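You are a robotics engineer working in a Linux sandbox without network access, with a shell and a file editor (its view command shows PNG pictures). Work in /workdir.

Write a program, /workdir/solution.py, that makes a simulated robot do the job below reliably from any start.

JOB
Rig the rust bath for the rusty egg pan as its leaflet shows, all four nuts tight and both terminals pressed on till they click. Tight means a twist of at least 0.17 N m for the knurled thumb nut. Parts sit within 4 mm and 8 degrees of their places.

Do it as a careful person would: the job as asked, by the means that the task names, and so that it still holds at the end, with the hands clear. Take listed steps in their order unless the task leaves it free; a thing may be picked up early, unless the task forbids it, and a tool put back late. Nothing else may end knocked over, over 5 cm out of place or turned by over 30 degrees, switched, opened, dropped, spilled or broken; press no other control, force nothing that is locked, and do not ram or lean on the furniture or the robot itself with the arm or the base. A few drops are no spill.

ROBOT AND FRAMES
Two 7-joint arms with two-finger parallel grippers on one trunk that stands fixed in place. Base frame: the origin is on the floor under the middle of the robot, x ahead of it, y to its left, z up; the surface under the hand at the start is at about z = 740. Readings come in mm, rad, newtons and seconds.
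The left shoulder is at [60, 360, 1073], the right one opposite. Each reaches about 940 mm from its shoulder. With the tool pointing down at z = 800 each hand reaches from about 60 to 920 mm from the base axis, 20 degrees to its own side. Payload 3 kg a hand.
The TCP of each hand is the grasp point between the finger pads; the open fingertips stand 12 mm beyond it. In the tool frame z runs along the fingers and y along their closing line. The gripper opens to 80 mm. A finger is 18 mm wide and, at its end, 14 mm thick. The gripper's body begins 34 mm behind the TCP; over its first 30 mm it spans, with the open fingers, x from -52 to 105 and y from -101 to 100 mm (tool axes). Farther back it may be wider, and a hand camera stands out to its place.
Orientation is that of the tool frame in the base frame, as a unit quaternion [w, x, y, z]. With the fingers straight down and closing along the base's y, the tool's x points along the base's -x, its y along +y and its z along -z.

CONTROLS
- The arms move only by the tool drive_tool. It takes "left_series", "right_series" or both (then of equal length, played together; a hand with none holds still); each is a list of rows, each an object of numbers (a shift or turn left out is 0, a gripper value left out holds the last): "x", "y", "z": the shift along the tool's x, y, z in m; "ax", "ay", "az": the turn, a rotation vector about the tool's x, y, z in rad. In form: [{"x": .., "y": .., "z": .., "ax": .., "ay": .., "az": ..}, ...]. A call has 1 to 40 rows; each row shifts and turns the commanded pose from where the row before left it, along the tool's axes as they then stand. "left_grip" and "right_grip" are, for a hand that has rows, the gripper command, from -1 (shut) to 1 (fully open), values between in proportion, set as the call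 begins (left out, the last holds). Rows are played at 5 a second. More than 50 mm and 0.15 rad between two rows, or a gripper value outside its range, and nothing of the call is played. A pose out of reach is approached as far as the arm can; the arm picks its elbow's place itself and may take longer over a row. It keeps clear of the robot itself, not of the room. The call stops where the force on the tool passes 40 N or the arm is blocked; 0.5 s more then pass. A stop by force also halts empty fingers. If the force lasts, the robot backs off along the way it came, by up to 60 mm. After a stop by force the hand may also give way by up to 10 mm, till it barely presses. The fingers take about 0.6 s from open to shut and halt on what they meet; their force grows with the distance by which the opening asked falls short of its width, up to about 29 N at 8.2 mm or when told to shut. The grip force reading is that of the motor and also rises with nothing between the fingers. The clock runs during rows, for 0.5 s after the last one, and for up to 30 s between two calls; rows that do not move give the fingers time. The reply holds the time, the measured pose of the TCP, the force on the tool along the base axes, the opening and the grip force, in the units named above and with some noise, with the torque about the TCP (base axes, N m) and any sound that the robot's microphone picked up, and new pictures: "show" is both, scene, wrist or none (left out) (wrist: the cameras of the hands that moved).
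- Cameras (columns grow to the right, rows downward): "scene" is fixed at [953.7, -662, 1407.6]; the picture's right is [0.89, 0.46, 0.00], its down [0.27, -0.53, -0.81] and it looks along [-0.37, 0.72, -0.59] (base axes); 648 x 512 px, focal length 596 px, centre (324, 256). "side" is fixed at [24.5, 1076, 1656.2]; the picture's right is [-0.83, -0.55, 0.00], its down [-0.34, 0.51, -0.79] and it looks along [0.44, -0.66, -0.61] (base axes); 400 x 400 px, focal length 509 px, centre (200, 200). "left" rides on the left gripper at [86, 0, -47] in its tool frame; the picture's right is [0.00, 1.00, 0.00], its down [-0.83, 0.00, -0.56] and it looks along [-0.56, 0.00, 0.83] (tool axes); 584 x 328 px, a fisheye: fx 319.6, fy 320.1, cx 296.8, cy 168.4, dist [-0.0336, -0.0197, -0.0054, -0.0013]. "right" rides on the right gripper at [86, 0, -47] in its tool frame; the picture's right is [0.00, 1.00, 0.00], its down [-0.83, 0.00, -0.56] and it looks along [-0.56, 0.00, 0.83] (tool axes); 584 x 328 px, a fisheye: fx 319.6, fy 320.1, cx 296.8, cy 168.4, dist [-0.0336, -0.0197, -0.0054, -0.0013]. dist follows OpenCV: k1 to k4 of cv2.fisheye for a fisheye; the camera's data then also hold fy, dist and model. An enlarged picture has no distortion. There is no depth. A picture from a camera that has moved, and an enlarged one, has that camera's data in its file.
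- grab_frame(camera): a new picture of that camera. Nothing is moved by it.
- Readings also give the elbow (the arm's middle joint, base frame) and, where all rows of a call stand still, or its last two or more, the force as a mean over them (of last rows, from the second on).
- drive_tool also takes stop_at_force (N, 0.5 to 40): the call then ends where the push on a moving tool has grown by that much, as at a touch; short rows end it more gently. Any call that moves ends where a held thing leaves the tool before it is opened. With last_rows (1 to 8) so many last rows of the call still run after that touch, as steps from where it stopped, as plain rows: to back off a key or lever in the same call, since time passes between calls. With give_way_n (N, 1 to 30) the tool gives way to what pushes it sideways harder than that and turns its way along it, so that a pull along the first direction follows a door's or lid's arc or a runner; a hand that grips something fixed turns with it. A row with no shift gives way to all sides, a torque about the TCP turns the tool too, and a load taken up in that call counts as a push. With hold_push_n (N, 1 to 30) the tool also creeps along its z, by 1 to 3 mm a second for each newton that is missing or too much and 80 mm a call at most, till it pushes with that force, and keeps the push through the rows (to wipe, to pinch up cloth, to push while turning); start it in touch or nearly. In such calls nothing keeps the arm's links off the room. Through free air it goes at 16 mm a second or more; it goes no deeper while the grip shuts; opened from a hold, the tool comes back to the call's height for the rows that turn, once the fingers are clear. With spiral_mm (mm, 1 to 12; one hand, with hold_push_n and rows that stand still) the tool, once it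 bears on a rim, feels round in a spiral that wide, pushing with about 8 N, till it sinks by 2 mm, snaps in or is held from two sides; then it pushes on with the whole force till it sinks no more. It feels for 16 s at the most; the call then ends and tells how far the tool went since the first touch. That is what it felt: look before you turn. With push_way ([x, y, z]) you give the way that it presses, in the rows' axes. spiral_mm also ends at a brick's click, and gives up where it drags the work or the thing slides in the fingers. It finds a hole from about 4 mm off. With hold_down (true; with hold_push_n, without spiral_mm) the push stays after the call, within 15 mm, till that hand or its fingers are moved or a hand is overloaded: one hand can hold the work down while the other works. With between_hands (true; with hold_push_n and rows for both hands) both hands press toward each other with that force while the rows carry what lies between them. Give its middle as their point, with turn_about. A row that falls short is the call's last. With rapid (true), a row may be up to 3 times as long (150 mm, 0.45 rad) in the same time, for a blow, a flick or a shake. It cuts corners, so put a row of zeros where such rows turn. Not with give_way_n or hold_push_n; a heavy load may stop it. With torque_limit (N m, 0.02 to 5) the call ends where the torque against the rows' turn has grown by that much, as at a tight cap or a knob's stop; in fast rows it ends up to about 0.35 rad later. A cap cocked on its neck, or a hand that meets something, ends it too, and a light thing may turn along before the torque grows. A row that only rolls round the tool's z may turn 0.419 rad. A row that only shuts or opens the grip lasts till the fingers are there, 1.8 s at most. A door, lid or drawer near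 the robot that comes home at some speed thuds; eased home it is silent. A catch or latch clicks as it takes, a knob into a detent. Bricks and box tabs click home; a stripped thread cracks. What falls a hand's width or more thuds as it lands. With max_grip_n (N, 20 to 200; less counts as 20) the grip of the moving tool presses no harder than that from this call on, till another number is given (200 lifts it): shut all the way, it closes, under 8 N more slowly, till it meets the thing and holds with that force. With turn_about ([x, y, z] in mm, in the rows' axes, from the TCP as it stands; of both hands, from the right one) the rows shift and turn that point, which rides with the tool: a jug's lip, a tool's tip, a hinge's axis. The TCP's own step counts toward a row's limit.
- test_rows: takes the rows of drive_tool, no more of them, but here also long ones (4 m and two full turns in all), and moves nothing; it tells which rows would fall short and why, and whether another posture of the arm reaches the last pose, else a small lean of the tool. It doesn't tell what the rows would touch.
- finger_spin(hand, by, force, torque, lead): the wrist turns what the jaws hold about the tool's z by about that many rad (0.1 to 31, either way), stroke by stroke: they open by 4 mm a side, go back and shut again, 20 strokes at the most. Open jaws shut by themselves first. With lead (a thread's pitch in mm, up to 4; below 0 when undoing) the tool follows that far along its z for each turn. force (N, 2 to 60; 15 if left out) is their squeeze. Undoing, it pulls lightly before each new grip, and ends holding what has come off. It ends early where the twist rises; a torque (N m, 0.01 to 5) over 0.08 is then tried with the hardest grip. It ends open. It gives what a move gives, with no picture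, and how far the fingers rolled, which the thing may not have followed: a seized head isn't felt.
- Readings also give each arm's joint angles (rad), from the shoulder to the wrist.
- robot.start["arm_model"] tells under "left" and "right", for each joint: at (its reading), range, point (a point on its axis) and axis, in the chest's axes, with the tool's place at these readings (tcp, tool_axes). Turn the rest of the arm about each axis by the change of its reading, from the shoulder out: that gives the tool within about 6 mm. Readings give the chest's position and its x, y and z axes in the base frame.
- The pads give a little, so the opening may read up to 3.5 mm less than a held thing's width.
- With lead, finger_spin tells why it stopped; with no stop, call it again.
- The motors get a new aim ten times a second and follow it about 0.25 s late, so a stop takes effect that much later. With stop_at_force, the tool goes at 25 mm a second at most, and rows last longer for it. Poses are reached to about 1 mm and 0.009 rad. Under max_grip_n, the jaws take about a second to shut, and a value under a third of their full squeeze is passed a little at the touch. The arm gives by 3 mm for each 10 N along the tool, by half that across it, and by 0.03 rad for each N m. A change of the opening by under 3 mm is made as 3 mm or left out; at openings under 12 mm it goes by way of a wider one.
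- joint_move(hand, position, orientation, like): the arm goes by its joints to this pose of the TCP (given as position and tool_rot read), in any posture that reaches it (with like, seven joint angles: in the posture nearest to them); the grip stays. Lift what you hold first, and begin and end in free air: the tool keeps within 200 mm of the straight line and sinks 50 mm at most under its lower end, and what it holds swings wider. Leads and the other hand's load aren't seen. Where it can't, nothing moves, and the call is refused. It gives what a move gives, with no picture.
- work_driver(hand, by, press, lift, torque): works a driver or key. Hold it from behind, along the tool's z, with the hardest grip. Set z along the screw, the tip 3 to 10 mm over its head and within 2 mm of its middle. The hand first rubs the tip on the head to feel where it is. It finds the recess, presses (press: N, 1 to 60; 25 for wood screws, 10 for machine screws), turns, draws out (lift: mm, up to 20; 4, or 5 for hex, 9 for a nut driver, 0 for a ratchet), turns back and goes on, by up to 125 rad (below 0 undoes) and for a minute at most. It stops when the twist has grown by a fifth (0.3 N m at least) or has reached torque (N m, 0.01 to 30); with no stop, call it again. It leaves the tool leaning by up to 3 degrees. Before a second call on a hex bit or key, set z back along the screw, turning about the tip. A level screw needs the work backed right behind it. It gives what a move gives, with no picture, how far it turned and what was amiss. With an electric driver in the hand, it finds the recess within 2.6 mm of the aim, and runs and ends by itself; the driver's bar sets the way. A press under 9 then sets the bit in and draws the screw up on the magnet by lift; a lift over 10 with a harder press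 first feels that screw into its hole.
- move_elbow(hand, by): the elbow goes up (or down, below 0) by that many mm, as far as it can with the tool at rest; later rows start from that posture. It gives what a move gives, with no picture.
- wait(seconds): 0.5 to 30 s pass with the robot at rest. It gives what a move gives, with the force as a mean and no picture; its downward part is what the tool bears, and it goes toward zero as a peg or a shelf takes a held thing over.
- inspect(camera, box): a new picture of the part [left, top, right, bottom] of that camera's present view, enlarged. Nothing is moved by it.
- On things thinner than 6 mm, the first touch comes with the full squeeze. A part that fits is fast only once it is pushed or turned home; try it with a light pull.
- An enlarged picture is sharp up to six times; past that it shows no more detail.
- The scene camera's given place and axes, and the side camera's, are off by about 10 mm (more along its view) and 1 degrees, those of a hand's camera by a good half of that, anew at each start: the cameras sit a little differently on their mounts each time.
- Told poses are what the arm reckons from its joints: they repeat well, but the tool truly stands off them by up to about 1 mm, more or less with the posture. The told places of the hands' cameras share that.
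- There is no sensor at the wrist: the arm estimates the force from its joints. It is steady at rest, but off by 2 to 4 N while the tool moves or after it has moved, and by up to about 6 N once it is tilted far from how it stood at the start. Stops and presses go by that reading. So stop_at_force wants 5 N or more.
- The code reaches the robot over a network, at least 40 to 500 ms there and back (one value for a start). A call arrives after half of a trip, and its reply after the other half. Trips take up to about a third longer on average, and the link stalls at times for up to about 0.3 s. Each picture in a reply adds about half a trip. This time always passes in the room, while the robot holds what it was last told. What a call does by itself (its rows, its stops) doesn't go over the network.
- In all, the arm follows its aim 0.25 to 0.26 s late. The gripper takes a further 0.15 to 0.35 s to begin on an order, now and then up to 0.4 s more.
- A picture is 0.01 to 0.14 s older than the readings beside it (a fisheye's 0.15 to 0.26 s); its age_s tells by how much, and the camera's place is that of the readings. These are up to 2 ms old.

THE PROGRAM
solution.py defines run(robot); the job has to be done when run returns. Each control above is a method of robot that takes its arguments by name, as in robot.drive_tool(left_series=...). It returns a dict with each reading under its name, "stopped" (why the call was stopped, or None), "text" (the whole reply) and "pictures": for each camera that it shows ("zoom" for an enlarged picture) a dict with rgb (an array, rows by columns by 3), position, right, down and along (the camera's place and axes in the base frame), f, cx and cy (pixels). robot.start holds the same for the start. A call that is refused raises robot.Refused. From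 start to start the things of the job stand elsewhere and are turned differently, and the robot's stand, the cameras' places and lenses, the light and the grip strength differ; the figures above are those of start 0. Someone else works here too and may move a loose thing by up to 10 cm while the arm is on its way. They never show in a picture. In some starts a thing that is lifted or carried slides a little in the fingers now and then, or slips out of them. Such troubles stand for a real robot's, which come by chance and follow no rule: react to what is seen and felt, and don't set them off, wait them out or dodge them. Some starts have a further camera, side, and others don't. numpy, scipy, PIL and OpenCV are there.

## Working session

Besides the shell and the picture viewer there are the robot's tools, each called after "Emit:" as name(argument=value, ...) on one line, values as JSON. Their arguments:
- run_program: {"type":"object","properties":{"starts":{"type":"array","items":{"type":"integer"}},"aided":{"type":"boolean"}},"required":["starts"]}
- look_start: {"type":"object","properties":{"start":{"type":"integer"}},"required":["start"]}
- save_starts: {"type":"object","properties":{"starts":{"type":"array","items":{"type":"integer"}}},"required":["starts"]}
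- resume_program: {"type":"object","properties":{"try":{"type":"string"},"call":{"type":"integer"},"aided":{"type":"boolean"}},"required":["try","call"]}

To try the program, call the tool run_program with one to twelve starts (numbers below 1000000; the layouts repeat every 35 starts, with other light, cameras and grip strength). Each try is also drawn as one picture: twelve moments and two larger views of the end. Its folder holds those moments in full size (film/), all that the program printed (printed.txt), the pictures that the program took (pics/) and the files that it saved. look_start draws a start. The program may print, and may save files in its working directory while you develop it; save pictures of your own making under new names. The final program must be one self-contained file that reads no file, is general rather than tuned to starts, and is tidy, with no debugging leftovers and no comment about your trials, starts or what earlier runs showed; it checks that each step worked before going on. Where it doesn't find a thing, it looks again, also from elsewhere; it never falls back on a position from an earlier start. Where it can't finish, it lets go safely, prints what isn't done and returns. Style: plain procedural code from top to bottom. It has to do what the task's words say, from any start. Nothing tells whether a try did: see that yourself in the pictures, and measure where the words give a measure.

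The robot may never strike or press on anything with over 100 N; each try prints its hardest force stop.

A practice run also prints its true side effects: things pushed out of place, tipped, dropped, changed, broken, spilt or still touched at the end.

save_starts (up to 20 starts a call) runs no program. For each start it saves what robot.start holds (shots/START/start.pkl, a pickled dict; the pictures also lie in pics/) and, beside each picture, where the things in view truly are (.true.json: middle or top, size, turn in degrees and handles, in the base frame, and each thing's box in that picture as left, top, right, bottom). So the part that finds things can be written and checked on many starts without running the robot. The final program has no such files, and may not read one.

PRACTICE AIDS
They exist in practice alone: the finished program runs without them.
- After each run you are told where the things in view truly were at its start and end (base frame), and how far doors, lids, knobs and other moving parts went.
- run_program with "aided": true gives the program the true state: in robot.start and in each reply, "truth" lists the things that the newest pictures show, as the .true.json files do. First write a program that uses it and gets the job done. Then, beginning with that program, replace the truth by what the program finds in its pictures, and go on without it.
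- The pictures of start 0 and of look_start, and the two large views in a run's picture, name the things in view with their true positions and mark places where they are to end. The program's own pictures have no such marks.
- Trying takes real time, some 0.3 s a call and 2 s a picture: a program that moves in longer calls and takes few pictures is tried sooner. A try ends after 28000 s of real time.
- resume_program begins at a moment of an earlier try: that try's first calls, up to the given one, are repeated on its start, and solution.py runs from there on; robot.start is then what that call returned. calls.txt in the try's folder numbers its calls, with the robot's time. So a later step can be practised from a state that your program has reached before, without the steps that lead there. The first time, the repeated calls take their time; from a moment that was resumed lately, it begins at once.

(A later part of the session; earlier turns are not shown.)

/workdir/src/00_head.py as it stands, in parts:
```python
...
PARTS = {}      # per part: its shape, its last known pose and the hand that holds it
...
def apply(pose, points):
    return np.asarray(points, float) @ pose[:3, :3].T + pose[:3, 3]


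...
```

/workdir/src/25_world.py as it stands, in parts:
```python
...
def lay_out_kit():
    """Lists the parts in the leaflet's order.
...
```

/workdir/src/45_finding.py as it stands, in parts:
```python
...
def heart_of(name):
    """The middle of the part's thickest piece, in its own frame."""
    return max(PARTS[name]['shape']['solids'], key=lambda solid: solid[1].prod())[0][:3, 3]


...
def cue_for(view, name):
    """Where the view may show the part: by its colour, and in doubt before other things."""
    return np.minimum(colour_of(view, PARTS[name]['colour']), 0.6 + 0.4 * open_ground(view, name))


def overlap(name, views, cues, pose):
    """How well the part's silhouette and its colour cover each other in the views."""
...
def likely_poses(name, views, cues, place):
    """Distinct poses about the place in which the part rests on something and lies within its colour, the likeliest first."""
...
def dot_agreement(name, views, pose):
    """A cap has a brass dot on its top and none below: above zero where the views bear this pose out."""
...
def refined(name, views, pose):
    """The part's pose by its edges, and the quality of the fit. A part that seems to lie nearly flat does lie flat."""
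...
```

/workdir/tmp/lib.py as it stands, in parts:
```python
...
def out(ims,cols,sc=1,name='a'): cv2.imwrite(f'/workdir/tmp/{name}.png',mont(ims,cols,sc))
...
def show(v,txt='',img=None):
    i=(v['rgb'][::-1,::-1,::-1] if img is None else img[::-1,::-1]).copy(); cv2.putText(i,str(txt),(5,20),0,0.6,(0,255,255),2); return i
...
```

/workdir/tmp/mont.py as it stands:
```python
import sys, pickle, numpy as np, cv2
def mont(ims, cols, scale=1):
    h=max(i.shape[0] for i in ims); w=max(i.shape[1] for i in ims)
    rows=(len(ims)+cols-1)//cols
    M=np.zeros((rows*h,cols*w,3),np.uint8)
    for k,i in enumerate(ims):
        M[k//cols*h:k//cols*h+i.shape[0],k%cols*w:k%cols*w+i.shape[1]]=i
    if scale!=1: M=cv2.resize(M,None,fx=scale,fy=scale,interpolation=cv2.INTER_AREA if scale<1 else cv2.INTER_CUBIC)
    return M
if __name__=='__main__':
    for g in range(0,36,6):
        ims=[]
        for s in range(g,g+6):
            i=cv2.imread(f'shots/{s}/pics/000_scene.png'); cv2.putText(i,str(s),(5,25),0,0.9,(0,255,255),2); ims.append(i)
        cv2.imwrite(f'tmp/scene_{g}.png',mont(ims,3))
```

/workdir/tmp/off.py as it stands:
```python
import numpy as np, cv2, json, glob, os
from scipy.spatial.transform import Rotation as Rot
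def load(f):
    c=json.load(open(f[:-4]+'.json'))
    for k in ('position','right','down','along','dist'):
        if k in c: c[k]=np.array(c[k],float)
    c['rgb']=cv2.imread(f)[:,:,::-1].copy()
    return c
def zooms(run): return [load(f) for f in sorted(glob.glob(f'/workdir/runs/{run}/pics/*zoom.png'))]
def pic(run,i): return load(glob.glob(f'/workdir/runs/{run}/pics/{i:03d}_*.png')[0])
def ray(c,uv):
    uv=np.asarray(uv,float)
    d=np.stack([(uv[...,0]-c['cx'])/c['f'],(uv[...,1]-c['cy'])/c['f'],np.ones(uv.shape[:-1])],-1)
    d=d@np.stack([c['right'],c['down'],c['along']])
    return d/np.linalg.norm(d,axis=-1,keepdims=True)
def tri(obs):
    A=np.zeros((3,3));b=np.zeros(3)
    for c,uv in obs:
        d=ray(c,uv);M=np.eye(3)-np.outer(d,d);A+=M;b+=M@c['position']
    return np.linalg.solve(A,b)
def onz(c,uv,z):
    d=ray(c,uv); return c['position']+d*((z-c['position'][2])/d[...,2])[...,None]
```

```bash
cd /workdir && cat src/55_* src/60_* src/70_*
```

```text
# ---------------------------------------------------------------- looking for the parts

def middle_and_size(name, pose):
    points = apply(pose, PARTS[name]['shape']['edges'][:, 0])
    return (points.min(0) + points.max(0)) / 2, norm(np.ptp(points, axis=0))


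def look_at(hand, name, pose):
    middle, size = middle_and_size(name, pose)
    return look(hand, middle, size + 50)


def close_ups(hand, name, pose):
    """Two pictures from different sides of the place where the part is thought to be."""
    place = apply(pose, heart_of(name))
    size = 2 * norm(PARTS[name]['shape']['edges'][:, 0] - heart_of(name), axis=1).max() + 40
    poses = np.array([viewpoint(place, max(190, size) + more, yaw, pitch)
                      for more in (0, 50, 110, 180) for yaw in range(0, 360, 20) for pitch in (0, -16)])
    eyes = (poses @ TOLD_CAMERA)[:, :3, 3]
    ways = unit(eyes - place)
    marks = place + [[x, y, 4] for x in (-9, 0, 9) for y in (-9, 0, 9)]
    others = solids_of(other for other in PARTS if other != name and other not in loose_parts())
    covered = hidden(np.tile(marks, (len(poses), 1)), np.repeat(eyes, len(marks), axis=0), others, 3).reshape(len(poses), -1).mean(1)
    costs = awkwardness(hand, poses, [80], room_in(swollen(height_map(name), 10) + 15)) + norm(eyes - place, axis=1) / 60 + 8 * covered
    views, missed = [], []
    for _ in range(2):
        best = first_reachable(hand, poses, costs, missed)
        if best is None:
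            raise Trouble(f'the {hand} hand cannot get a view of the {name}')
        travel(hand, poses[best], opening=80)
        views.append(look(hand, place, size))
        costs = costs + 12 * np.abs(ways @ ways[best] - 0.65)
    return views


def survey(yaws):
    """Pictures of all the board from above."""
    views = []
    for hand in ('left', 'right'):
        for x, y in ((-90, 140), (160, 140), (160, 290), (-90, 290)):
            poses = np.array([viewpoint((x, SIDE[hand] * y, 0), 380, -SIDE[hand] * yaw, pitch) for pitch in (-32, -18, 0) for yaw in yaws])
            best = first_reachable(hand, poses, np.arange(len(poses)), [])
            if best is not None:
                travel(hand, poses[best], opening=80)
                views.append(look(hand))
    return views


def sightings(name, views):
    """Rough poses of what looks like the part in the views, the likeliest first."""
    scored = []
    for view in views:
        for place in blobs(view, name):
            cues = [cue_for(view, name)]
            pose = likely_poses(name, [view], cues, place)[0]
            scored.append((overlap(name, [view], cues, pose) * (1 if in_picture(view, project(view, place), 25) else 0.5), pose))
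    found = []
    for score, pose in sorted(scored, key=lambda entry: -entry[0]):
        if score > 0.15 and all(norm(apply(pose, heart_of(name)) - apply(other, heart_of(name))) > 19 for other in found):
            found.append(pose)
    return found


def guesses_for(name):
    """Where to look for the part: where it was last, then wherever a survey shows its like. Notes the other loose parts too."""
    if PARTS[name]['pose'] is not None:
        yield PARTS[name]['pose']
    for yaws in ((90, 140, 30), (20, 160, 90)):
        views, seen = survey(yaws), {}
        for other in [name] + [loose for loose in loose_parts() if loose != name]:
            kind = other.rstrip(' 1234')
            if kind not in seen:
                seen[kind] = sightings(other, views)
                if other == name:
                    guesses = seen[kind][:5]
            PARTS[other]['pose'] = seen[kind].pop(0) if seen[kind] else None
        yield from guesses
    yield PARTS[name]['stand']


def examine(name, guess):
    """Looks closely at a small or strayed part. Gives its pose, or None where it isn't there."""
    part = PARTS[name]
    place = apply(guess, heart_of(name))
    part['taker'] = 'left' if apply(BASE['right'], place)[1] > 150 else 'right'
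    views = close_ups(part['taker'], name, guess)
    if norm(guess[:3, 3] - part['stand'][:3, 3]) < 6:
        pose, quality = refined(name, views, guess)
        return pose if quality > 0.35 and tilt_of(pose) < 10 else None
    pose, cover, quality = search_pose(name, views, place)
    if norm(apply(pose, heart_of(name)) - place) > 14 and cover > 0.3:
        pose, cover, quality = search_pose(name, close_ups(part['taker'], name, pose), apply(pose, heart_of(name)))
    return pose if cover > 0.3 and quality > 0.35 else None


def check_rack(name):
    """Looks at a large part's rack. Gives its pose, or None where it isn't there."""
    part = PARTS[name]
    middle, size = middle_and_size(name, part['stand'])
    approach(part['taker'], viewpoint(middle, max(1.15 * size, 230), 0, -10), opening=80)
    pose, quality = fit_part(name, [look_at(part['taker'], name, part['stand'])], part['stand'],
                             (3, 3, 0.4, *part['sway'], 0.04), (6, 4, 3, 2, 1, 1))
    return pose if quality > 0.35 else None


def locate(name):
    part = PARTS[name]
    for guess in guesses_for(name):
        pose = examine(name, guess)
        if pose is not None:
            break
    else:
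        part['pose'] = None
        raise Trouble(f'the {name} was not found')
    part['pose'] = pose
    for other in loose_parts():
        if other != name and PARTS[other]['pose'] is not None and norm(
                apply(PARTS[other]['pose'], heart_of(other)) - apply(pose, heart_of(name))) < 13:
            PARTS[other]['pose'] = None


def measure_post():
    pose, quality = fit_part('post', close_ups('right', 'post', POST_TOP), POST_TOP, (2, 2, 1, 0, 0, 0))
    if quality > 0.35:
        PARTS['post']['pose'] = pose
        for name in loose_parts():
            PARTS[name]['stand'] = pose @ inv(POST_TOP) @ PARTS[name]['stand']
# ---------------------------------------------------------------- taking parts and setting them down

def lower(hand, *goals, force):
    """Goes down through the goals till something is felt, in short rows at the end."""
    if move(hand, *goals[:-1], shift(z=6) @ goals[-1], step=5, stop_at_force=force):
        move(hand, goals[-1], step=2, stop_at_force=force)


def take(name, hold, size):
    part = PARTS[name]
    hand = part['taker']
    travel(hand, shift(z=35) @ part['pose'] @ hold, opening=size + (GAP if part['pinches'] else 20))
    pivot = frame(apply(part['pose'], heart_of(name))) if part['small'] else part['pose']
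    pose, quality = fit_part(name, [look(hand)], part['pose'], (1.5, 1.5, 0.2, *np.divide(part['sway'], 3), 0.015), pivot=pivot)
    if 0 < quality < 0.25:
        raise Trouble(f'the {name} is no longer where it was')
    goal = pose @ hold
    must_move(hand, shift(z=25) @ goal, goal, step=8, stop_at_force=10)
    set_opening(hand, 0)
    if abs(width(hand) - size) > 2.5:
        raise Trouble(f'the {name} is not between the fingers')
    miss = (inv(tool(hand)) @ goal)[:3, 3] * [1, 0, 1]
    part.update(hand=hand, size=size, grip=frame(miss) @ inv(hold), pose=pose)
    must_move(hand, frame(45 * (pose[:3, 2] if tilt_of(pose) < 10 else np.array([0, 0, 1]))) @ aimed(hand), step=15)


def drag(name):
    """Draws a part that the fingers can't get round into the open, with the shut fingertips on its top."""
    hand = PARTS[name]['taker']
    start, way = plan_drag(name)
    travel(hand, shift(z=15) @ start, opening=0)
    if move(hand, shift(z=-6) @ start, step=3, stop_at_force=5):
        raise Trouble(f'the {name} is no longer where it was')
    pressed = shift(z=-2) @ tool(hand)
    move(hand, pressed, frame(way) @ pressed, step=4)
    must_move(hand, shift(z=40) @ aimed(hand), step=15)
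    PARTS[name]['pose'] = frame(way) @ PARTS[name]['pose']


def let_go(name):
    part = PARTS[name]
    hand, pose = part['hand'], pose_of(name)
    set_opening(hand, width(hand) + LET_GO_GAP)
    part.update(hand=None, pose=pose)
    must_move(hand, shift(z=60) @ aimed(hand), step=15)


def regauge(name):
    """Measures with the hand's own camera how the held part sits in the fingers."""
    part = PARTS[name]
    now = tool(part['hand'])
    pivot = now @ frame(apply(part['grip'], heart_of(name)))
    pose, quality = fit_part(name, [look(part['hand'])], pose_of(name), (1, 0.2, 0.7, 0.002, 0.02, 0.002), pivot=pivot)
    if quality > 0.3:
        part['grip'] = inv(now) @ pose


def put_down(name, target):
    """Sets the held part down at the pose, feeling about where it should sink into something and does not."""
    part = PARTS[name]
    hand = part['hand']
    points = apply(target, skin(part['shape']['solids'], 4))
    above = 8 - min(0, over(points, height_map()).min())
    travel(hand, shift(z=above) @ target @ inv(part['grip']))
    regauge(name)
    goal = target @ inv(part['grip'])
    across = np.append(unit(goal[:2, 1]), 0)
    for along, aside in ((0, 0), (3, 0), (-3, 0), (0, 3), (0, -3), (6, 0), (-6, 0), (3, 3), (-3, 3), (3, -3), (-3, -3)):
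        off = frame(along * np.cross(across, (0, 0, 1)) + aside * across)
        must_move(hand, shift(z=above) @ off @ goal, step=10)
        lower(hand, shift(z=-1.5) @ off @ goal, force=7)
        if goal[2, 3] + 4 < tool(hand)[2, 3] < goal[2, 3] + above - 20:
            lower(hand, off @ goal, force=16)
        if tool(hand)[2, 3] < goal[2, 3] + max(4, above / 4):
            return let_go(name)
        must_move(hand, at_height(aimed(hand), goal[2, 3] + above), step=10)
    raise Trouble(f'the {name} does not go down where it is to stand')


# ---------------------------------------------------------------- seating parts on the tank

def registered(view):
    """The view with the arm's error taken out, by where it shows the tank."""
    tank, _ = fit_part('tank', [view], PARTS['tank']['pose'], (0.8, 0.8, 0.8, 0, 0, 0.003), (2.5, 1.5, 1, 1), on_tank(shift(z=RIM)))
    error = on_tank(inv(tank))
    return dict(view, pose=error @ view['pose'], error=error)


def watch_tank(hand):
    """Puts the idle hand where its camera sees the work on the tank."""
    for yaw in (65, 80, 95):
        goal = on_tank(viewpoint((0, 0, 185), 400, -SIDE[hand] * yaw, 25))
        if norm(aimed(hand)[:3, 3] - goal[:3, 3]) < 5:
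            return
        if reachable(hand, *route(hand, aimed(hand), goal)):
            return travel(hand, goal, opening=80)
    raise Trouble(f'the {hand} hand cannot get a view of the tank')


def work_views(name, hand):
    """The working hand's picture and, for a large part, the idle hand's."""
    views = [look(hand)] + ([] if PARTS[name]['small'] else [look_at(OTHER[hand], name, pose_of(name))])
    return [registered(view) for view in views]


def gauge(name):
    """Measures how the held part sits in the fingers. Gives the views and the arm's error against the tank."""
    part = PARTS[name]
    views = work_views(name, part['hand'])
    true_tool = views[0]['error'] @ tool(part['hand'])
    spread = (1.5, 0.3, 1, 0.004, 0.03, 0.004) if part['small'] else (3, 0.4, 3, 0.004, 0.05, 0.004)
    pose, quality = fit_part(name, views, true_tool @ part['grip'], spread, pivot=true_tool)
    part['grip'] = inv(true_tool) @ pose
    return views, views[0]['error']


def refit(name, views):
    """Measures anew where a seated part stands in its play. Gives how it is off its seat."""
    part = PARTS[name]
    pose, quality = fit_part(name, views, part['pose'], (0.5, 0.5, 0.2, 0.006, 0.006, 0.01), (3, 2, 1, 1))
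    if quality > 0.3:
        part['pose'] = pose
    return part['pose'] @ inv(on_tank(part['seat']))


def way_in(name, seat, views):
    """The poses that the part has to pass, from just over its seat down."""
    part = PARTS[name]
    if part['base']:
        seat = frame(apply(refit(part['base'], views), seat[:3, 3]) - seat[:3, 3]) @ seat
    hover = shift(z=part['entry']) @ seat
    if name != 'bridge':
        return [hover, seat]
    handle = apply(PARTS['tank']['pose'], (0, 0, 188))
    hover = shift(*(apply(refit('pan', views), handle) - handle)[:2]) @ hover
    return [hover, shift(z=-25) @ hover, shift(z=25) @ seat, seat]


def line_up(name, seat):
    """Brings the held part over its seat. Gives the tool's goals from there down."""
    part = PARTS[name]
    hand = part['hand']
    for _ in range(4):
        views, error = gauge(name)
        poses = [inv(error) @ pose for pose in way_in(name, seat, views)]
        off = apart(part['shape'], pose_of(name), at_height(poses[0], pose_of(name)[2, 3]))
        must_move(hand, poses[0] @ inv(part['grip']), step=10)
        if off < 4:
            break
    steady = aimed(hand)
    steady[:3, 3] = -tool(hand)[:3, :3] @ part['grip'][:3, 3]
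    return [frame(pose[:3, 3]) @ steady for pose in poses]


def lower_onto(name, seat, proud):
    """Lowers the held part till it is in its seat, but for `proud` mm."""
    part = PARTS[name]
    hand = part['hand']
    for forces in ((8, 14), (14, 18, 18)):
        travel(hand, shift(z=part['entry'] + 5) @ on_tank(seat) @ inv(part['grip']))
        if not part['small']:
            watch_tank(OTHER[hand])
        for force in forces:
            goals = line_up(name, on_tank(seat))
            lower(hand, *goals[:-1], shift(z=proud - 2.5) @ goals[-1], force=force)
            _, error = gauge(name)
            found = error @ pose_of(name)
            if apart(part['shape'], found, shift(z=proud) @ on_tank(seat)) < 5 and found[2, 3] < seat[2, 3] + proud + 1.8:
                return
            must_move(hand, at_height(aimed(hand), goals[0][2, 3]), step=10)
        follow_tank(hand)
    raise Trouble(f'the {name} does not go down onto its seat')


def screw_down(name):
    part = PARTS[name]
    hand, grip = part['hand'], part['grip']
    for _ in range(6):
        reply = call('finger_spin', hand=hand, by=31, force=15, torque=0.27, lead=1.0)
        AIM[hand] = told_pose(hand)
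        if 'rose to the torque' in reply['text']:
            return
    raise Trouble(f'the {name} does not come tight')


def press_on(name):
    hand = PARTS[name]['hand']
    reply = call('drive_tool', **{hand + '_series': [{'z': 0.0}] * 15}, hold_push_n=28)
    AIM[hand] = told_pose(hand)


def seat_part(name, seat):
    part = PARTS[name]
    hand = part['hand']
    if 'nut' in name:
        lower_onto(name, seat, 5.5)
        screw_down(name)
    elif 'cap' in name:
        lower_onto(name, seat, 5)
        press_on(name)
    else:
        lower_onto(name, seat, 0)
    let_go(name)
    part['pose'], quality = fit_part(name, work_views(name, hand), on_tank(seat), (1.5, 1.5, 1, 0.02, 0.02, 0.02))
    part['done'] = True
# ---------------------------------------------------------------- the job

def choose_hand(name):
    """Picks a hand that reaches both the rack and the seat of a large part."""
    part = PARTS[name]
    for hand, make_way in zip(hands_for(name), (watch_tank, park)):
        make_way(OTHER[hand])
        pick, put = part['stand'] @ part['hold'], on_tank(part['seat']) @ part['hold']
        if reachable(hand, *route(hand, aimed(hand), pick), shift(z=part['entry'] + 35) @ put, put):
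            part['taker'] = hand
            return
    raise Trouble(f'neither hand can carry the {name} to its seat')


def advance(name):
    """Takes the part one step nearer to its seat: into the open, to a better stand or onto the seat itself."""
    part = PARTS[name]
    if part['small']:
        locate(name)
        way = plan(name)
    else:
        choose_hand(name)
        part['pose'] = check_rack(name)
        if part['pose'] is None:
            raise Trouble(f'the {name} is not in its rack')
        way = part['hold'], part['width'], on_tank(part['seat']), True
    if way is None:
        return drag(name)
    hold, size, target, is_seat = way
    take(name, hold, size)
    if is_seat:
        seat_part(name, inv(PARTS['tank']['pose']) @ target)
    else:
        put_down(name, target)


def recover(name):
    """Gets the hand clear after a step that failed. A part that is still held goes back to where it was taken from."""
    part = PARTS[name]
    hand = part['taker']
    if abs(width(hand) - part.get('size', 0)) > 2.5:
        part['hand'] = None
    if not part['hand']:
        set_opening(hand, max(width(hand), part.get('size', 0)) + GAP)
    move(hand, shift(z=40) @ tool(hand), step=15)
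    if part['hand']:
        put_down(name, part['pose'])


def install(name):
    failures = 0
    for _ in range(12):
        try:
            advance(name)
        except Trouble as trouble:
            print(f'Trying again: {trouble}.')
            failures += 1
            recover(name)
        if PARTS[name]['done']:
            return
        if failures > 5:
            break
    raise Trouble(f'the {name} could not be fitted')


def run(robot):
    lay_out_kit()
    try:
        find_tank(robot)
        for name in [name for name, part in PARTS.items() if not part['done']]:
            if name == 'thermometer':
                measure_post()
            install(name)
    except (Trouble, robot.Refused) as trouble:
        print(f'Stopping: {trouble}.')
    for hand in BASE:
        park(hand)
    undone = [name for name, part in PARTS.items() if not part['done']]
    print('Not done: ' + ', '.join(undone) if undone else 'The rust bath is rigged.')
```

```bash
cd /workdir && ls runs | tail -12; ls runs/023_start0 | head -30; ls runs/023_start0 | wc -l; cat tmp/lib.py; cat tmp/ed.py; cat tmp/v.sh; cat dev/tail.py; cat dev/e8.py; df -h . | tail -1; du -sh runs
```

```text
015_start8
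015_start9
016_start4
017_start4
018_start4
019_start4
020_start4
021_start4
022_start0
022_start30
023_start0
023_start30
calls.txt
film
film.png
log.pkl
log.txt
ov_0226_001_0.jpg
ov_0226_001_1.jpg
ov_0232_002_0.jpg
ov_0232_002_1.jpg
ov_0257_003_0.jpg
ov_0257_003_1.jpg
ov_0275_004_0.jpg
ov_0286_005_0.jpg
ov_0286_005_1.jpg
ov_0301_006_0.jpg
ov_0301_006_1.jpg
ov_0334_007_0.jpg
ov_0334_007_1.jpg
ov_0340_008_0.jpg
ov_0340_008_1.jpg
ov_0467_009_0.jpg
ov_0467_009_1.jpg
ov_0492_010_0.jpg
ov_0492_010_1.jpg
ov_0517_011_0.jpg
ov_0517_011_1.jpg
ov_0527_012_0.jpg
ov_0527_012_1.jpg
ov_0573_013_0.jpg
ov_0573_013_1.jpg
69
# offline: load all src modules + drawing helpers
import sys,glob,os,json,pickle,time
sys.path.insert(0,'/workdir/tmp')
for _f in sorted(glob.glob('/workdir/src/*.py')): exec(compile(open(_f).read(),_f,'exec'))
from mont import mont
from off import load,zooms,pic
np.set_printoptions(suppress=True,linewidth=200,precision=2)
def draw(view,shape,pose,img=None,sc=1,col=(0,255,0)):
    img=cv2.resize(view['rgb'][:,:,::-1].copy(),None,fx=sc,fy=sc,interpolation=cv2.INTER_CUBIC) if img is None else img
    for u,v in project(view,apply(pose,visible_edges(view,shape,pose)[:,0])):
        cv2.circle(img,(int(round(((u+.5)*sc-.5)*8)),int(round(((v+.5)*sc-.5)*8))),7,col,-1,cv2.LINE_AA,3)
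    return img
def out(ims,cols,sc=1,name='a'): cv2.imwrite(f'/workdir/tmp/{name}.png',mont(ims,cols,sc))
def origin(s):
    b=[t for f in glob.glob(f'/workdir/shots/{s}/pics/000_*.true.json') for t in json.load(open(f))['things'] if 'bridge' in t['name']][0]['centre']
    return np.array([b[0]-127,b[1]-275,752])
def rundir(run): return sorted(glob.glob('/workdir/runs/'+('*' if run=='last' else run+'*')))[-1]
def shots(run):
    """call number -> (picture dict, readings)"""
    d=rundir(run); L=pickle.load(open(d+'/log.pkl','rb')); fs=sorted(glob.glob(d+'/pics/*_zoom.png'),key=lambda f:int(os.path.basename(f).split('_')[0]))
    R={};now={};k=0; fs=[f for f in fs if not os.path.basename(f).startswith('000_')]
    fs=fs[max(0,len(fs)-sum(c=='inspect' for _,c,_,_ in L)):]
    for n,c,a,r in L:
        now={**now,**r}
        if c=='inspect' and k<len(fs): R[n]=(fs[k],r['pictures']['zoom'],a['camera'],now); k+=1
    return R
def state(run,name):
    st=pickle.load(open(rundir(run)+f'/state_{name}.pkl','rb'))
    for k in ('BASE','MOUNT','AIM','NOW'): globals()[k].update(st[k])
    return st
def getview(S,n):
    f,p,h,now=S[n]; NOW.update(now)
    return make_view(dict(p,rgb=cv2.imread(f)[:,:,::-1].copy()),h)
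def show(v,txt='',img=None):
    i=(v['rgb'][::-1,::-1,::-1] if img is None else img[::-1,::-1]).copy(); cv2.putText(i,str(txt),(5,20),0,0.6,(0,255,255),2); return i
def plane(view,o,a,b,ra,rb,res,step=5,lab=10):
    s=np.arange(ra[0],ra[1],res)+res/2;t=np.arange(rb[1],rb[0],-res)-res/2
    P=np.array(o,float)+s[None,:,None]*np.array(a)+t[:,None,None]*np.array(b)
    uv=project(view,P).astype(np.float32)
    img=cv2.remap(view['rgb'][:,:,::-1].copy(),uv[...,0],uv[...,1],cv2.INTER_CUBIC)
    for k in np.arange(-1000,1000,step):
        c=int(round((k-ra[0])/res)); r=int(round((rb[1]-k)/res)); col=(0,255,255) if k%lab==0 else (255,255,255)
        if 0<=c<img.shape[1]:
            img[::5,c]=col
            if k%lab==0: cv2.putText(img,str(int(k)),(c+2,12),0,0.4,(0,255,0),1)
        if 0<=r<img.shape[0]:
            img[r,::5]=col
            if k%lab==0: cv2.putText(img,str(int(k)),(0,r-2),0,0.4,(0,255,0),1)
    return img
def tri(obs):
    A=np.zeros((3,3));b=np.zeros(3)
    for v,uv in obs:
        d=rays(v,uv);M=np.eye(3)-np.outer(d,d);A+=M;b+=M@v['pose'][:3,3]
    return np.linalg.solve(A,b)
def fitdims(views,make,dims,pose,spread,dspread,reaches=(4,3,2,1.5,1,1)):
    """alternate pose fit and least squares on dims (edge points matched by index)"""
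    dims=np.array(dims,float); sp=np.r_[spread,dspread]
    for reach in reaches:
        sh=make(*dims); F=[]
        for v in views:
            e=visible_edges(v,sh,pose)
            if len(e): F.append((v,e,search_edges(v,e,pose,reach)))
        def miss(y):
            T=pose@frame(y[:3],y[3:6]); s2=make(*(dims+y[6:])); r=[]
            for v,e,(sp_,ac,sc,w) in F:
                big=dict(v,blockers=[]); e2=visible_edges(big,s2,pose)
                d=((e[:,None,0]-e2[None,:,0])**2).sum(2)+((e[:,None,2:]-e2[None,:,2:])**2).sum((2,3))*4
                j=d.argmin(1); pts=np.where((d.min(1)<0.05)[:,None],e2[j,0],e[:,0])
                r.append(((project(v,apply(T,pts))-sp_)*ac).sum(1)/sc)
            return np.concatenate(r)
        w=np.concatenate([f[2][3] for f in F]); m=miss(sp*0)
        J=np.column_stack([(miss(np.eye(len(sp))[i]*sp[i]*.01)-m)*100 for i in range(len(sp))]); st=np.zeros(len(sp))
        for soft in (.6,.4,.25,.15,.15):
            nz=max(soft*reach,.12); t=w/(1+((m+J@st)/nz)**2)**2/(3*nz)**2
            st=-np.linalg.solve(J.T@(J*t[:,None])+np.eye(len(sp)),J.T@(t*m))
        y=st*sp; pose=pose@frame(y[:3],y[3:6]); dims=dims+y[6:]
    return pose,dims
def ps(T): return f'{np.round(T[:3,3],1)} {np.round(np.degrees(turn_of(T)),1)}'
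def sub(p,*pairs):
    import glob
    p=glob.glob('/workdir/'+p+'*')[0]
    s=open(p).read()
    for a,b in pairs:
        assert a in s,(p,a)
        s=s.replace(a,b)
    open(p,'w').write(s)
def between(p,a,b,new):
    import glob
    p=glob.glob('/workdir/'+p+'*')[0]
    s=open(p).read(); i=s.index(a); j=s.index(b,i+1) if b else len(s)
    open(p,'w').write(s[:i]+new+s[j:])
#!/bin/bash
# v.sh RUN from [to] [extra grep -v]
awk -F'[][]' -v a=$2 -v b=${3:-99999} '$2>=a && $2<=b || $2==""' /workdir/runs/$1*/log.txt | grep -v -E -e refined -e '===' -e "${4:-zzz}" | sed -E 's/ +/ /g; s/-0\. /0 /g; s/\. / /g; s/\.\]/]/g; s/\[ /[/g; s/ \]/]/g; s/drive_tool //' | cut -c1-${W:-130}


_run0 = run
def run(robot):
    t0 = _time.process_time()
    try:
        _run0(robot)
    except Exception:
        P(_tb.format_exc()); print(_tb.format_exc()[-300:])
    finally:
        P('end; cpu', round(_time.process_time() - t0, 1), 't', NOW.get('time_s'))
        _pk.dump(_LOG, open('log.pkl', 'wb'))
def run(robot):
    restore(robot)
    if DEV['stage']=='links': measure_post(); checkpoint('post')
    for name in DEV.get('only') or loose_parts():
        try: install(name)
        except Trouble as e: SAY('GIVE UP',e); break
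/dev/vda        252G  2.9G   79G   4% /
1.3G	runs
```

View /workdir/start0/pics/000_scene.png

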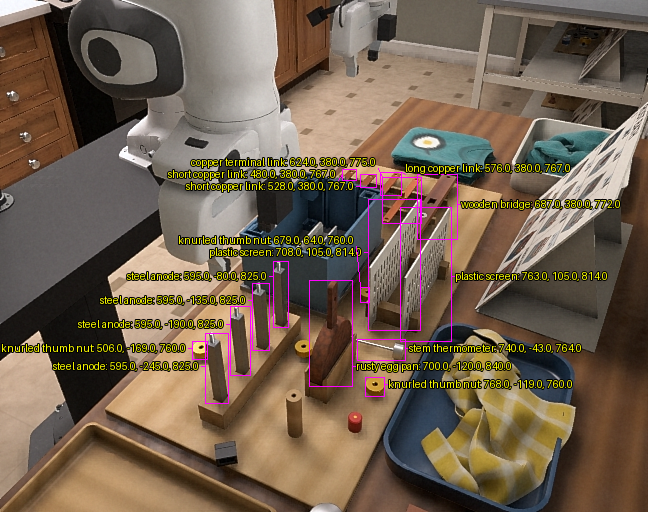

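```bash
cd /workdir && ls tmp/*.py | tr '\n' ' '; grep -l "search_" tmp/*.py; ls runs/*/search_*.pkl | wc -l; cat > tmp/ls_search.py <<'E'
exec(open('/workdir/tmp/lib.py').read())
for f in sorted(glob.glob('/workdir/runs/*/search_*.pkl')):
    d=pickle.load(open(f,'rb'))
    if 'cap' in d['name']: print(f[14:],d['name'],np.round(d['place']),np.round(d['result'][:3,2],2))
E
python3 tmp/ls_search.py
```

```text
tmp/ed.py tmp/fing.py tmp/fing2.py tmp/fing3.py tmp/lg.py tmp/lib.py tmp/meas.py tmp/mont.py tmp/off.py tmp/old_large.py tmp/ov.py tmp/pl.py tmp/sv.py tmp/t1.py tmp/t2.py tmp/t3.py tmp/t4.py tmp/tankfit.py tmp/tankfit2.py tmp/tx.py tmp/w1.py tmp/w10.py tmp/w11.py tmp/w12.py tmp/w13.py tmp/w14.py tmp/w15.py tmp/w16.py tmp/w2.py tmp/w3.py tmp/w4.py tmp/w5.py tmp/w6.py tmp/w7.py tmp/w8.py tmp/w9.py tmp/zm.py tmp/lib.py
55
016_start4/search_0358.pkl black cap [  70. -222.   12.] [ 0.  1. -0.]
016_start4/search_0365.pkl red cap [   3. -322.   10.] [-0.  0.  1.]
023_start0/search_0599.pkl black cap [  80. -411.   12.] [-0.64  0.76 -0.  ]
023_start0/search_0619.pkl black cap [ -49. -230.    8.] [ 0.76 -0.65  0.  ]
023_start30/search_0772.pkl black cap [  51. -403.   13.] [ 0.36  0.07 -0.93]
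023_start30/search_0783.pkl black cap [  51. -403.   14.] [ 0.37  0.12 -0.92]
023_start30/search_0791.pkl black cap [  51. -402.   12.] [ 0.28 -0.96 -0.  ]
023_start30/search_0840.pkl black cap [  3.   0. 185.] [ 0. -1.  0.]
```

```bash
cd /workdir && W=170 tmp/v.sh 023_start0 590 800 | head -70
```

```text
[590] > finger_spin fingers rolled: 4.8 | strokes: 4 | stopped: the twist at the wrist rose to the torque asked for
[590] let go nut 4 [-58.8 -90.8 152.8] [0.9 -1.6 60.4] lean 1 w 37.4 F [1.0, 1.6, 1.6]
[593] seat_part: nut 4 q=0.78 [-58.1 -90.4 152.6] [0.2 -0.3 50] d=[-0.4 -0.2 0.6] [0.1 -0.4 0] [-0.2 0 0.1] [0 0 -0]
[593] --- advance black cap t 1584.1
[599] search: black cap cover=0.60 q=0.53 heart=[80.3 -409.6 7.4] axis=[-0.64 0.76 0] from=[80 -411 12]
[601] PLAN black cap right size 22 [-42 -237 8] pick [78.9 -410.8 17.2] [-58.4 159.9 5.3] lean 10 10 4.2s
[603] take: black cap q=0.62 [87.9 -417.5 7.4] [-38.9 -83.8 -39.4] d=[0.6 0.6 0] [0 0 -0.3]
[608] regauge: black cap q=0.62 [-40.8 -236.5 16.7] [-31.2 -85.7 -31.6] d=[-0.2 0 -0.3] [0 0.1 0]
[611] let go black cap [-41 -237 7.7] [-31.4 -86.2 -31.3] lean 10 w 22.2 F [0.8, 0.4, 3.4]
[613] --- advance black cap t 1618.8
[619] search: black cap cover=0.77 q=0.53 heart=[-50.2 -230.9 8] axis=[0.76 -0.65 0] from=[-49 -230 8]
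[622] PLAN black cap right size 25.6 [139 -335 72] pick [-47.9 -232.3 17.9] [-166.8 62.2 15.9] lean 10 80 3.9s
[624] take: black cap q=0.49 [-58.1 -223.8 8] [103.7 -36 102.1] d=[0.5 -0.1 0] [0 0 0.1]
[629] regauge: black cap q=0.47 [139.6 -334.2 80.4] [-0.1 0 150] d=[-0.1 0 -0.1] [0 0.1 0]
[632] > stopped in row 4 (right hand): touch
[632] let go black cap [140 -334.9 73] [-0.3 -0.1 150.1] lean 80 w 26.1 F [-0.9, 1.9, 1.8]
[634] --- advance black cap t 1658.9
[642] PLAN black cap right size 16.2 seat pick [139.8 -335.2 90.9] [-93.2 154 0] lean 0 0 0.3s
[644] take: black cap q=0.69 [140 -335.4 72.9] [0 0 -27.7] d=[0.1 -0.1 0] [0 0 -0]
[649] gauge: black cap q=0.31 [-0.5 0.8 199.5] [0.1 0 0.1] d=[-0.1 0 0] [0 -0.1 0] [-0.3 0.2 -0.3] [0 0 -0]
[649] refit: pan q=0.48 [-0.6 0.1 16.6] [0.3 0 0.3] d=[-0.1 0 0] [0 -0.1 0] [-0.3 0.2 -0.3] [0 0 -0]
[651] > stopped in row 6 (right hand): touch
[652] gauge: black cap q=0.31 [0 -0.6 190.9] [0 0 0.1] d=[-0.2 -0.1 -0.1] [0 0 -0] [-0.2 0.2 -0.2] [0 0 0]
[654] gauge: black cap q=0.38 [0.2 -0.3 194.9] [-0.1 0 0.1] d=[0.1 0 0.2] [0 0.1 0] [0 0.5 -0.1] [0 0 0]
[654] refit: pan q=0.55 [-0.5 0.1 16.6] [0.3 0.1 0.3] d=[0 0 0] [0 0 0] [0 0.5 -0.1] [0 0 0]
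[656] > stopped in row 6 (right hand): touch
[657] gauge: black cap q=0.44 [0.7 -1 190.5] [0.2 0.1 0.1] d=[0.2 0 0.1] [0 -0.3 0] [-0.1 0.4 -0.2] [0 0 0]
[662] follow_tank [0 0 0] [0 0 0]
[664] gauge: black cap q=0.30 [1 0.5 200] [-0.1 0 -0.2] d=[-0.4 0 -0.4] [0 0 -0] [-0.1 0 -0.3] [0 0 -0]
[664] refit: pan q=0.46 [-0.5 0.1 16.6] [0.3 0 0.3] d=[0 0 0] [0 0 -0] [-0.1 0 -0.3] [0 0 -0]
[666] > stopped in row 6 (right hand): touch
[667] gauge: black cap q=0.38 [0.7 0.2 194.7] [-0.1 -0.2 -0.1] d=[0 0 -0.1] [0 0 0] [-0.2 0.4 -0.1] [0 0 0]
[669] gauge: black cap q=0.35 [0.6 0.1 194.7] [-0.1 -0.2 -0.1] d=[0.2 0 0.1] [0 0 0] [-0.3 0.3 -0.1] [0 0 0]
[669] refit: pan q=0.43 [-0.5 0.1 16.6] [0.3 0.1 0.3] d=[0 0 -0] [0 0 0] [-0.3 0.3 -0.1] [0 0 0]
[671] > stopped in row 6 (right hand): touch
[672] gauge: black cap q=0.39 [1.3 -0.6 194.7] [0.1 -0.5 -0.1] d=[0.1 -0.1 0] [0 0 -0] [0 0.3 -0.2] [0 0 -0]
[674] gauge: black cap q=0.40 [1.4 -0.4 194.9] [0.1 -0.6 -0.1] d=[-0.1 -0.1 -0.1] [0 0 -0] [-0.1 0.3 -0.2] [0 0 -0]
[674] refit: pan q=0.44 [-0.4 0.1 16.6] [0.3 0.1 0.3] d=[0 0 -0] [0 0 0] [-0.1 0.3 -0.2] [0 0 -0]
[676] > stopped in row 6 (right hand): touch
[677] gauge: black cap q=0.35 [0 0.4 194.6] [-0.1 -0.4 -0.1] d=[-0.2 0 -0.2] [0 0.1 0] [-0.1 0.4 -0.3] [0 0 -0]
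[682] follow_tank [0 0 0] [0 0 0]
[682] TROUBLE the black cap does not go down onto its seat
[685] regauge: black cap q=0.52 [139.9 -335 80.2] [0.2 0 -27.5] d=[0.1 0 -0.1] [0 0 0]
[688] > stopped in row 4 (right hand): touch
[692] > stopped in row 4 (right hand): touch
[696] > stopped in row 4 (right hand): touch
[700] > stopped in row 4 (right hand): touch
[704] > stopped in row 4 (right hand): touch
[708] > stopped in row 4 (right hand): touch
[712] > stopped in row 4 (right hand): touch
[716] > stopped in row 3 (right hand): touch
[720] > stopped in row 4 (right hand): touch
[724] > stopped in row 4 (right hand): touch
[728] > stopped in row 4 (right hand): touch
[730] end; cpu 191.7 t 1778.2
```

```bash
cd /workdir && cat >> tmp/lib.py <<'E'
def load_search(f):
    d=pickle.load(open(f,'rb')); lay_out_kit()
    for n,(p,dn) in d['poses'].items():
        if n in PARTS: PARTS[n].update(pose=p,done=dn)
    vs=[]
    for v in d['views']:
        rgb=cv2.imdecode(v['rgb'],1); vs.append(dict(v,rgb=rgb,smooth=cv2.GaussianBlur(np.sqrt(rgb.astype(np.float32)/255+0.01),(0,0),1.0)))
    return d,vs
E
cat > tmp/s1.py <<'E'
exec(open('/workdir/tmp/lib.py').read())
ims=[]
for f in ['016_start4/search_0358','023_start0/search_0599','023_start0/search_0619','023_start30/search_0772','023_start30/search_0783','023_start30/search_0791']:
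    d,vs=load_search('/workdir/runs/'+f+'.pkl')
    for v in vs: ims.append(show(v,f[-4:])[110:-110,110:-110].copy())
out(ims,4,1)
E
python3 tmp/s1.py
```

```text
(no output)
```

View /workdir/tmp/a.png

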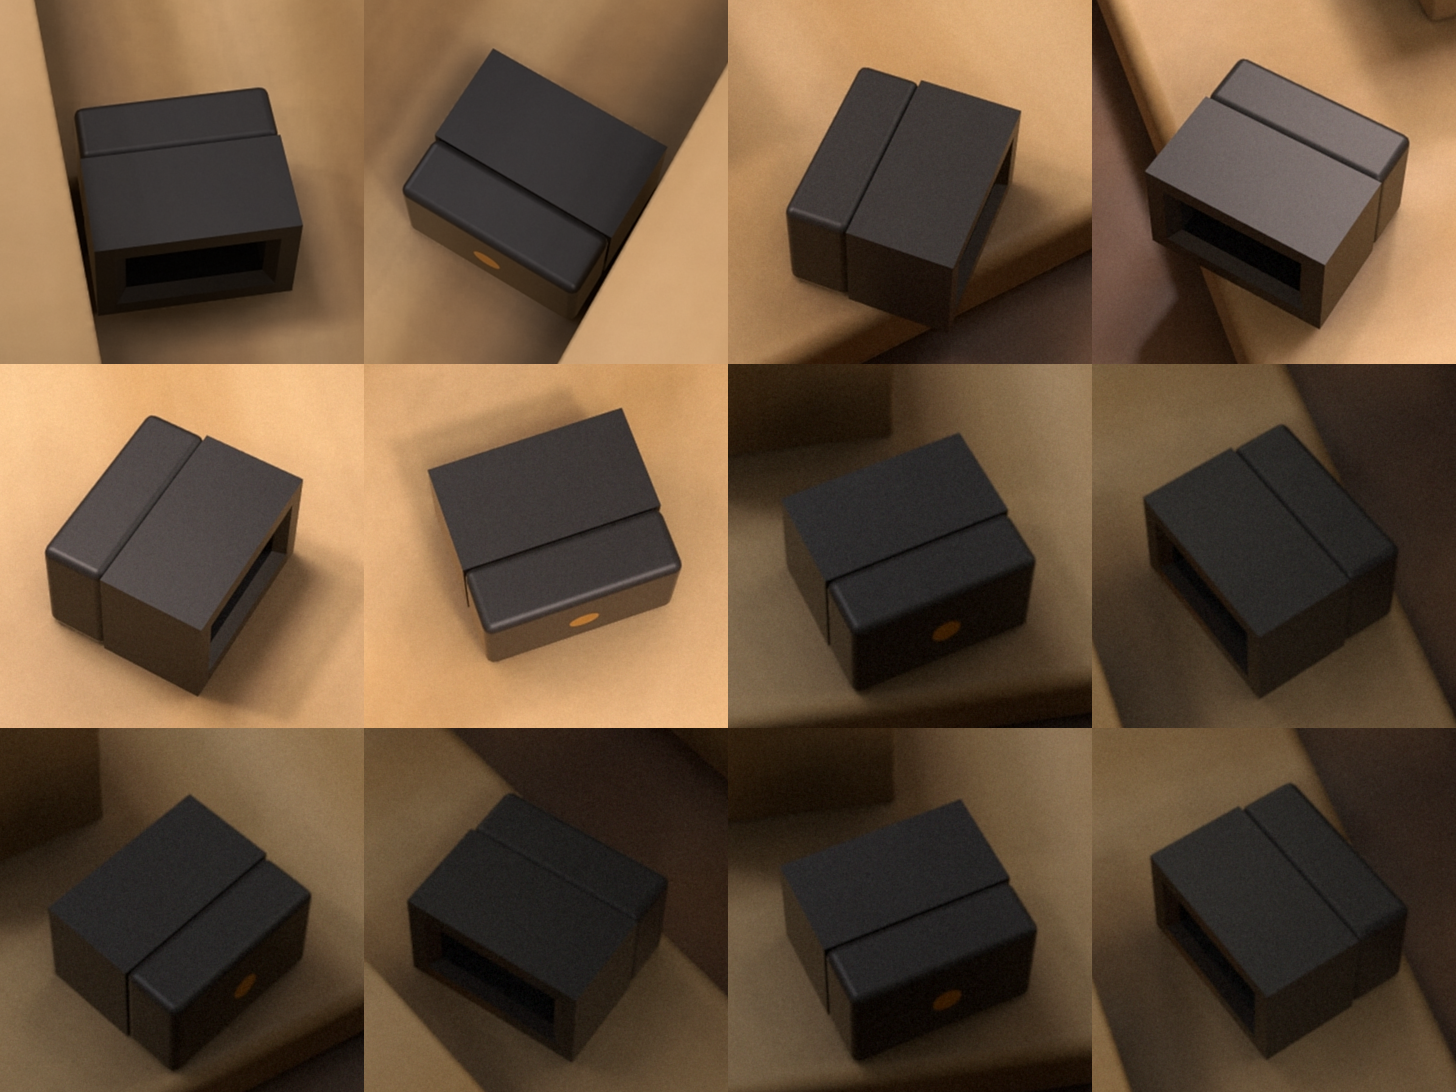

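```bash
cd /workdir && cat > tmp/s2.py <<'E'
exec(open('/workdir/tmp/lib.py').read())
ims=[]
for f in ['023_start0/search_0619','023_start30/search_0772','023_start30/search_0783']:
    d,vs=load_search('/workdir/runs/'+f+'.pkl'); name=d['name']
    cues=[cue_for(v,name) for v in vs]
    ims+= [cv2.cvtColor((c*255).astype(np.uint8),8)[::-1,::-1].copy() for c in cues]
    t=time.time(); seeds=likely_poses(name,vs,cues,d['place']); print(f,len(seeds),time.time()-t)
    for s in seeds[:12]:
        T,q=refined(name,vs,s); print('  ',np.round(s[:3,2],2),np.round(s[2,0],2),f'ov {overlap(name,vs,cues,s):.2f} -> {overlap(name,vs,cues,T):.2f} q {q:.2f} dot {dot_agreement(name,vs,T):.2f}',np.round(apply(T,heart_of(name)),1))
out(ims,6,.4)
E
python3 tmp/s2.py
```

```text
023_start0/search_0619 36 0.4475383758544922
   [-0. -0. -1.] 0.0 ov 0.78 -> 0.78 q 0.35 dot 0.60 [ -49.3 -231.3   10.2]
   [0. 0. 1.] 0.0 ov 0.77 -> 0.78 q 0.30 dot -0.60 [ -49.5 -231.2   10.7]
   [-0.75  0.66  0.  ] -1.0 ov 0.76 -> 0.76 q 0.66 dot -0.30 [ -50.  -230.9    7.6]
   [0.63 0.78 0.  ] 0.0 ov 0.75 -> 0.72 q 0.37 dot 0.30 [ -48.2 -229.9   12.7]
   [-0.62 -0.78  0.  ] 0.0 ov 0.75 -> 0.72 q 0.34 dot -0.30 [ -48.  -230.7   11.6]
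   [ 0.76 -0.65  0.  ] -1.0 ov 0.71 -> 0.77 q 0.53 dot 0.30 [ -50.2 -230.9    8. ]
   [ 0.59  0.71 -0.38] 0.0 ov 0.75 -> 0.75 q 0.31 dot 0.30 [ -50.6 -232.3   11.9]
   [ 0.96 -0.28  0.  ] 0.0 ov 0.69 -> 0.69 q 0.25 dot 0.00 [ -49.3 -229.9   12. ]
   [-0.61 -0.7  -0.38] 0.0 ov 0.74 -> 0.77 q 0.44 dot 0.30 [ -49.6 -230.6   14.5]
   [-0.96  0.29  0.  ] 0.0 ov 0.69 -> 0.69 q 0.30 dot 0.00 [ -49.9 -229.6   12.4]
   [-0.47 -0.53 -0.71] 0.0 ov 0.74 -> 0.74 q 0.28 dot 0.30 [ -49.4 -230.9   12.7]
   [0.65 0.66 0.38] 0.0 ov 0.73 -> 0.76 q 0.41 dot -0.30 [ -49.8 -230.9   15.4]
023_start30/search_0772 33 0.3735940456390381
   [-0.84 -0.38 -0.38] 0.0 ov 0.76 -> 0.76 q 0.36 dot 0.00 [  51.7 -401.    13.3]
   [0.84 0.39 0.38] 0.0 ov 0.75 -> 0.75 q 0.42 dot 0.00 [  51.4 -400.8   14.1]
   [ 0.  0. -1.] 0.0 ov 0.68 -> 0.68 q 0.37 dot 0.60 [  50.5 -403.4   10.4]
   [-0.95 -0.31  0.  ] 0.0 ov 0.68 -> 0.68 q 0.47 dot -0.30 [  49.6 -402.4   11.9]
   [0. 0. 1.] 0.0 ov 0.67 -> 0.66 q 0.38 dot -0.60 [  49.9 -402.4   12.4]
   [0.97 0.25 0.  ] 0.0 ov 0.66 -> 0.66 q 0.38 dot 0.30 [  52.4 -401.4   13.4]
   [ 0.38  0.05 -0.92] 0.0 ov 0.70 -> 0.70 q 0.40 dot 0.60 [  51.2 -402.8   13.5]
   [0.63 0.32 0.71] 0.0 ov 0.69 -> 0.69 q 0.32 dot -0.60 [  52.8 -401.8   15.4]
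   [ 0.44 -0.81 -0.38] 0.0 ov 0.69 -> 0.69 q 0.47 dot 0.30 [  50.2 -402.8   16.6]
   [ 0.48 -0.79  0.38] 0.0 ov 0.67 -> 0.68 q 0.43 dot -0.30 [  50.6 -403.    13.6]
   [-0.44  0.81 -0.38] 0.0 ov 0.67 -> 0.68 q 0.38 dot 0.30 [  50.5 -402.9   14.8]
   [-0.69 -0.15 -0.71] 0.0 ov 0.67 -> 0.67 q 0.33 dot 0.30 [  49.2 -401.9   13.9]
023_start30/search_0783 35 0.36333489418029785
   [0.9  0.22 0.38] 0.0 ov 0.78 -> 0.79 q 0.37 dot 0.00 [  51.2 -401.9   14.5]
   [-0.87 -0.3  -0.38] 0.0 ov 0.76 -> 0.76 q 0.52 dot 0.00 [  51.6 -404.    14.5]
   [ 0.36  0.13 -0.92] 0.0 ov 0.75 -> 0.75 q 0.36 dot 0.60 [  51.1 -402.1   12.1]
   [ 0.  0. -1.] 0.0 ov 0.69 -> 0.68 q 0.31 dot 0.60 [  50.2 -403.2   10.7]
   [0. 0. 1.] 0.0 ov 0.69 -> 0.64 q 0.42 dot -0.60 [  50.4 -400.4   10.9]
   [-0.24  0.97  0.  ] 0.0 ov 0.68 -> 0.68 q 0.47 dot -0.56 [  51.3 -404.1   13.4]
   [-0.88 -0.48  0.  ] 0.0 ov 0.68 -> 0.67 q 0.37 dot -0.30 [  50.2 -403.9   12.8]
   [-0.38 -0.02  0.92] 0.0 ov 0.73 -> 0.72 q 0.38 dot -0.60 [  51.3 -404.2   12. ]
   [ 0.24 -0.97  0.  ] -1.0 ov 0.67 -> 0.67 q 0.68 dot 0.87 [  51.2 -403.4    8.5]
   [-0.98 -0.18  0.  ] -1.0 ov 0.67 -> 0.67 q 0.42 dot -0.60 [  52.9 -401.3    8.8]
   [0.96 0.28 0.  ] -1.0 ov 0.66 -> 0.68 q 0.54 dot 0.60 [  53.9 -404.2    8.1]
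   [-0.67 -0.22 -0.71] 0.0 ov 0.71 -> 0.71 q 0.39 dot 0.30 [  51.1 -402.2   13.1]
```

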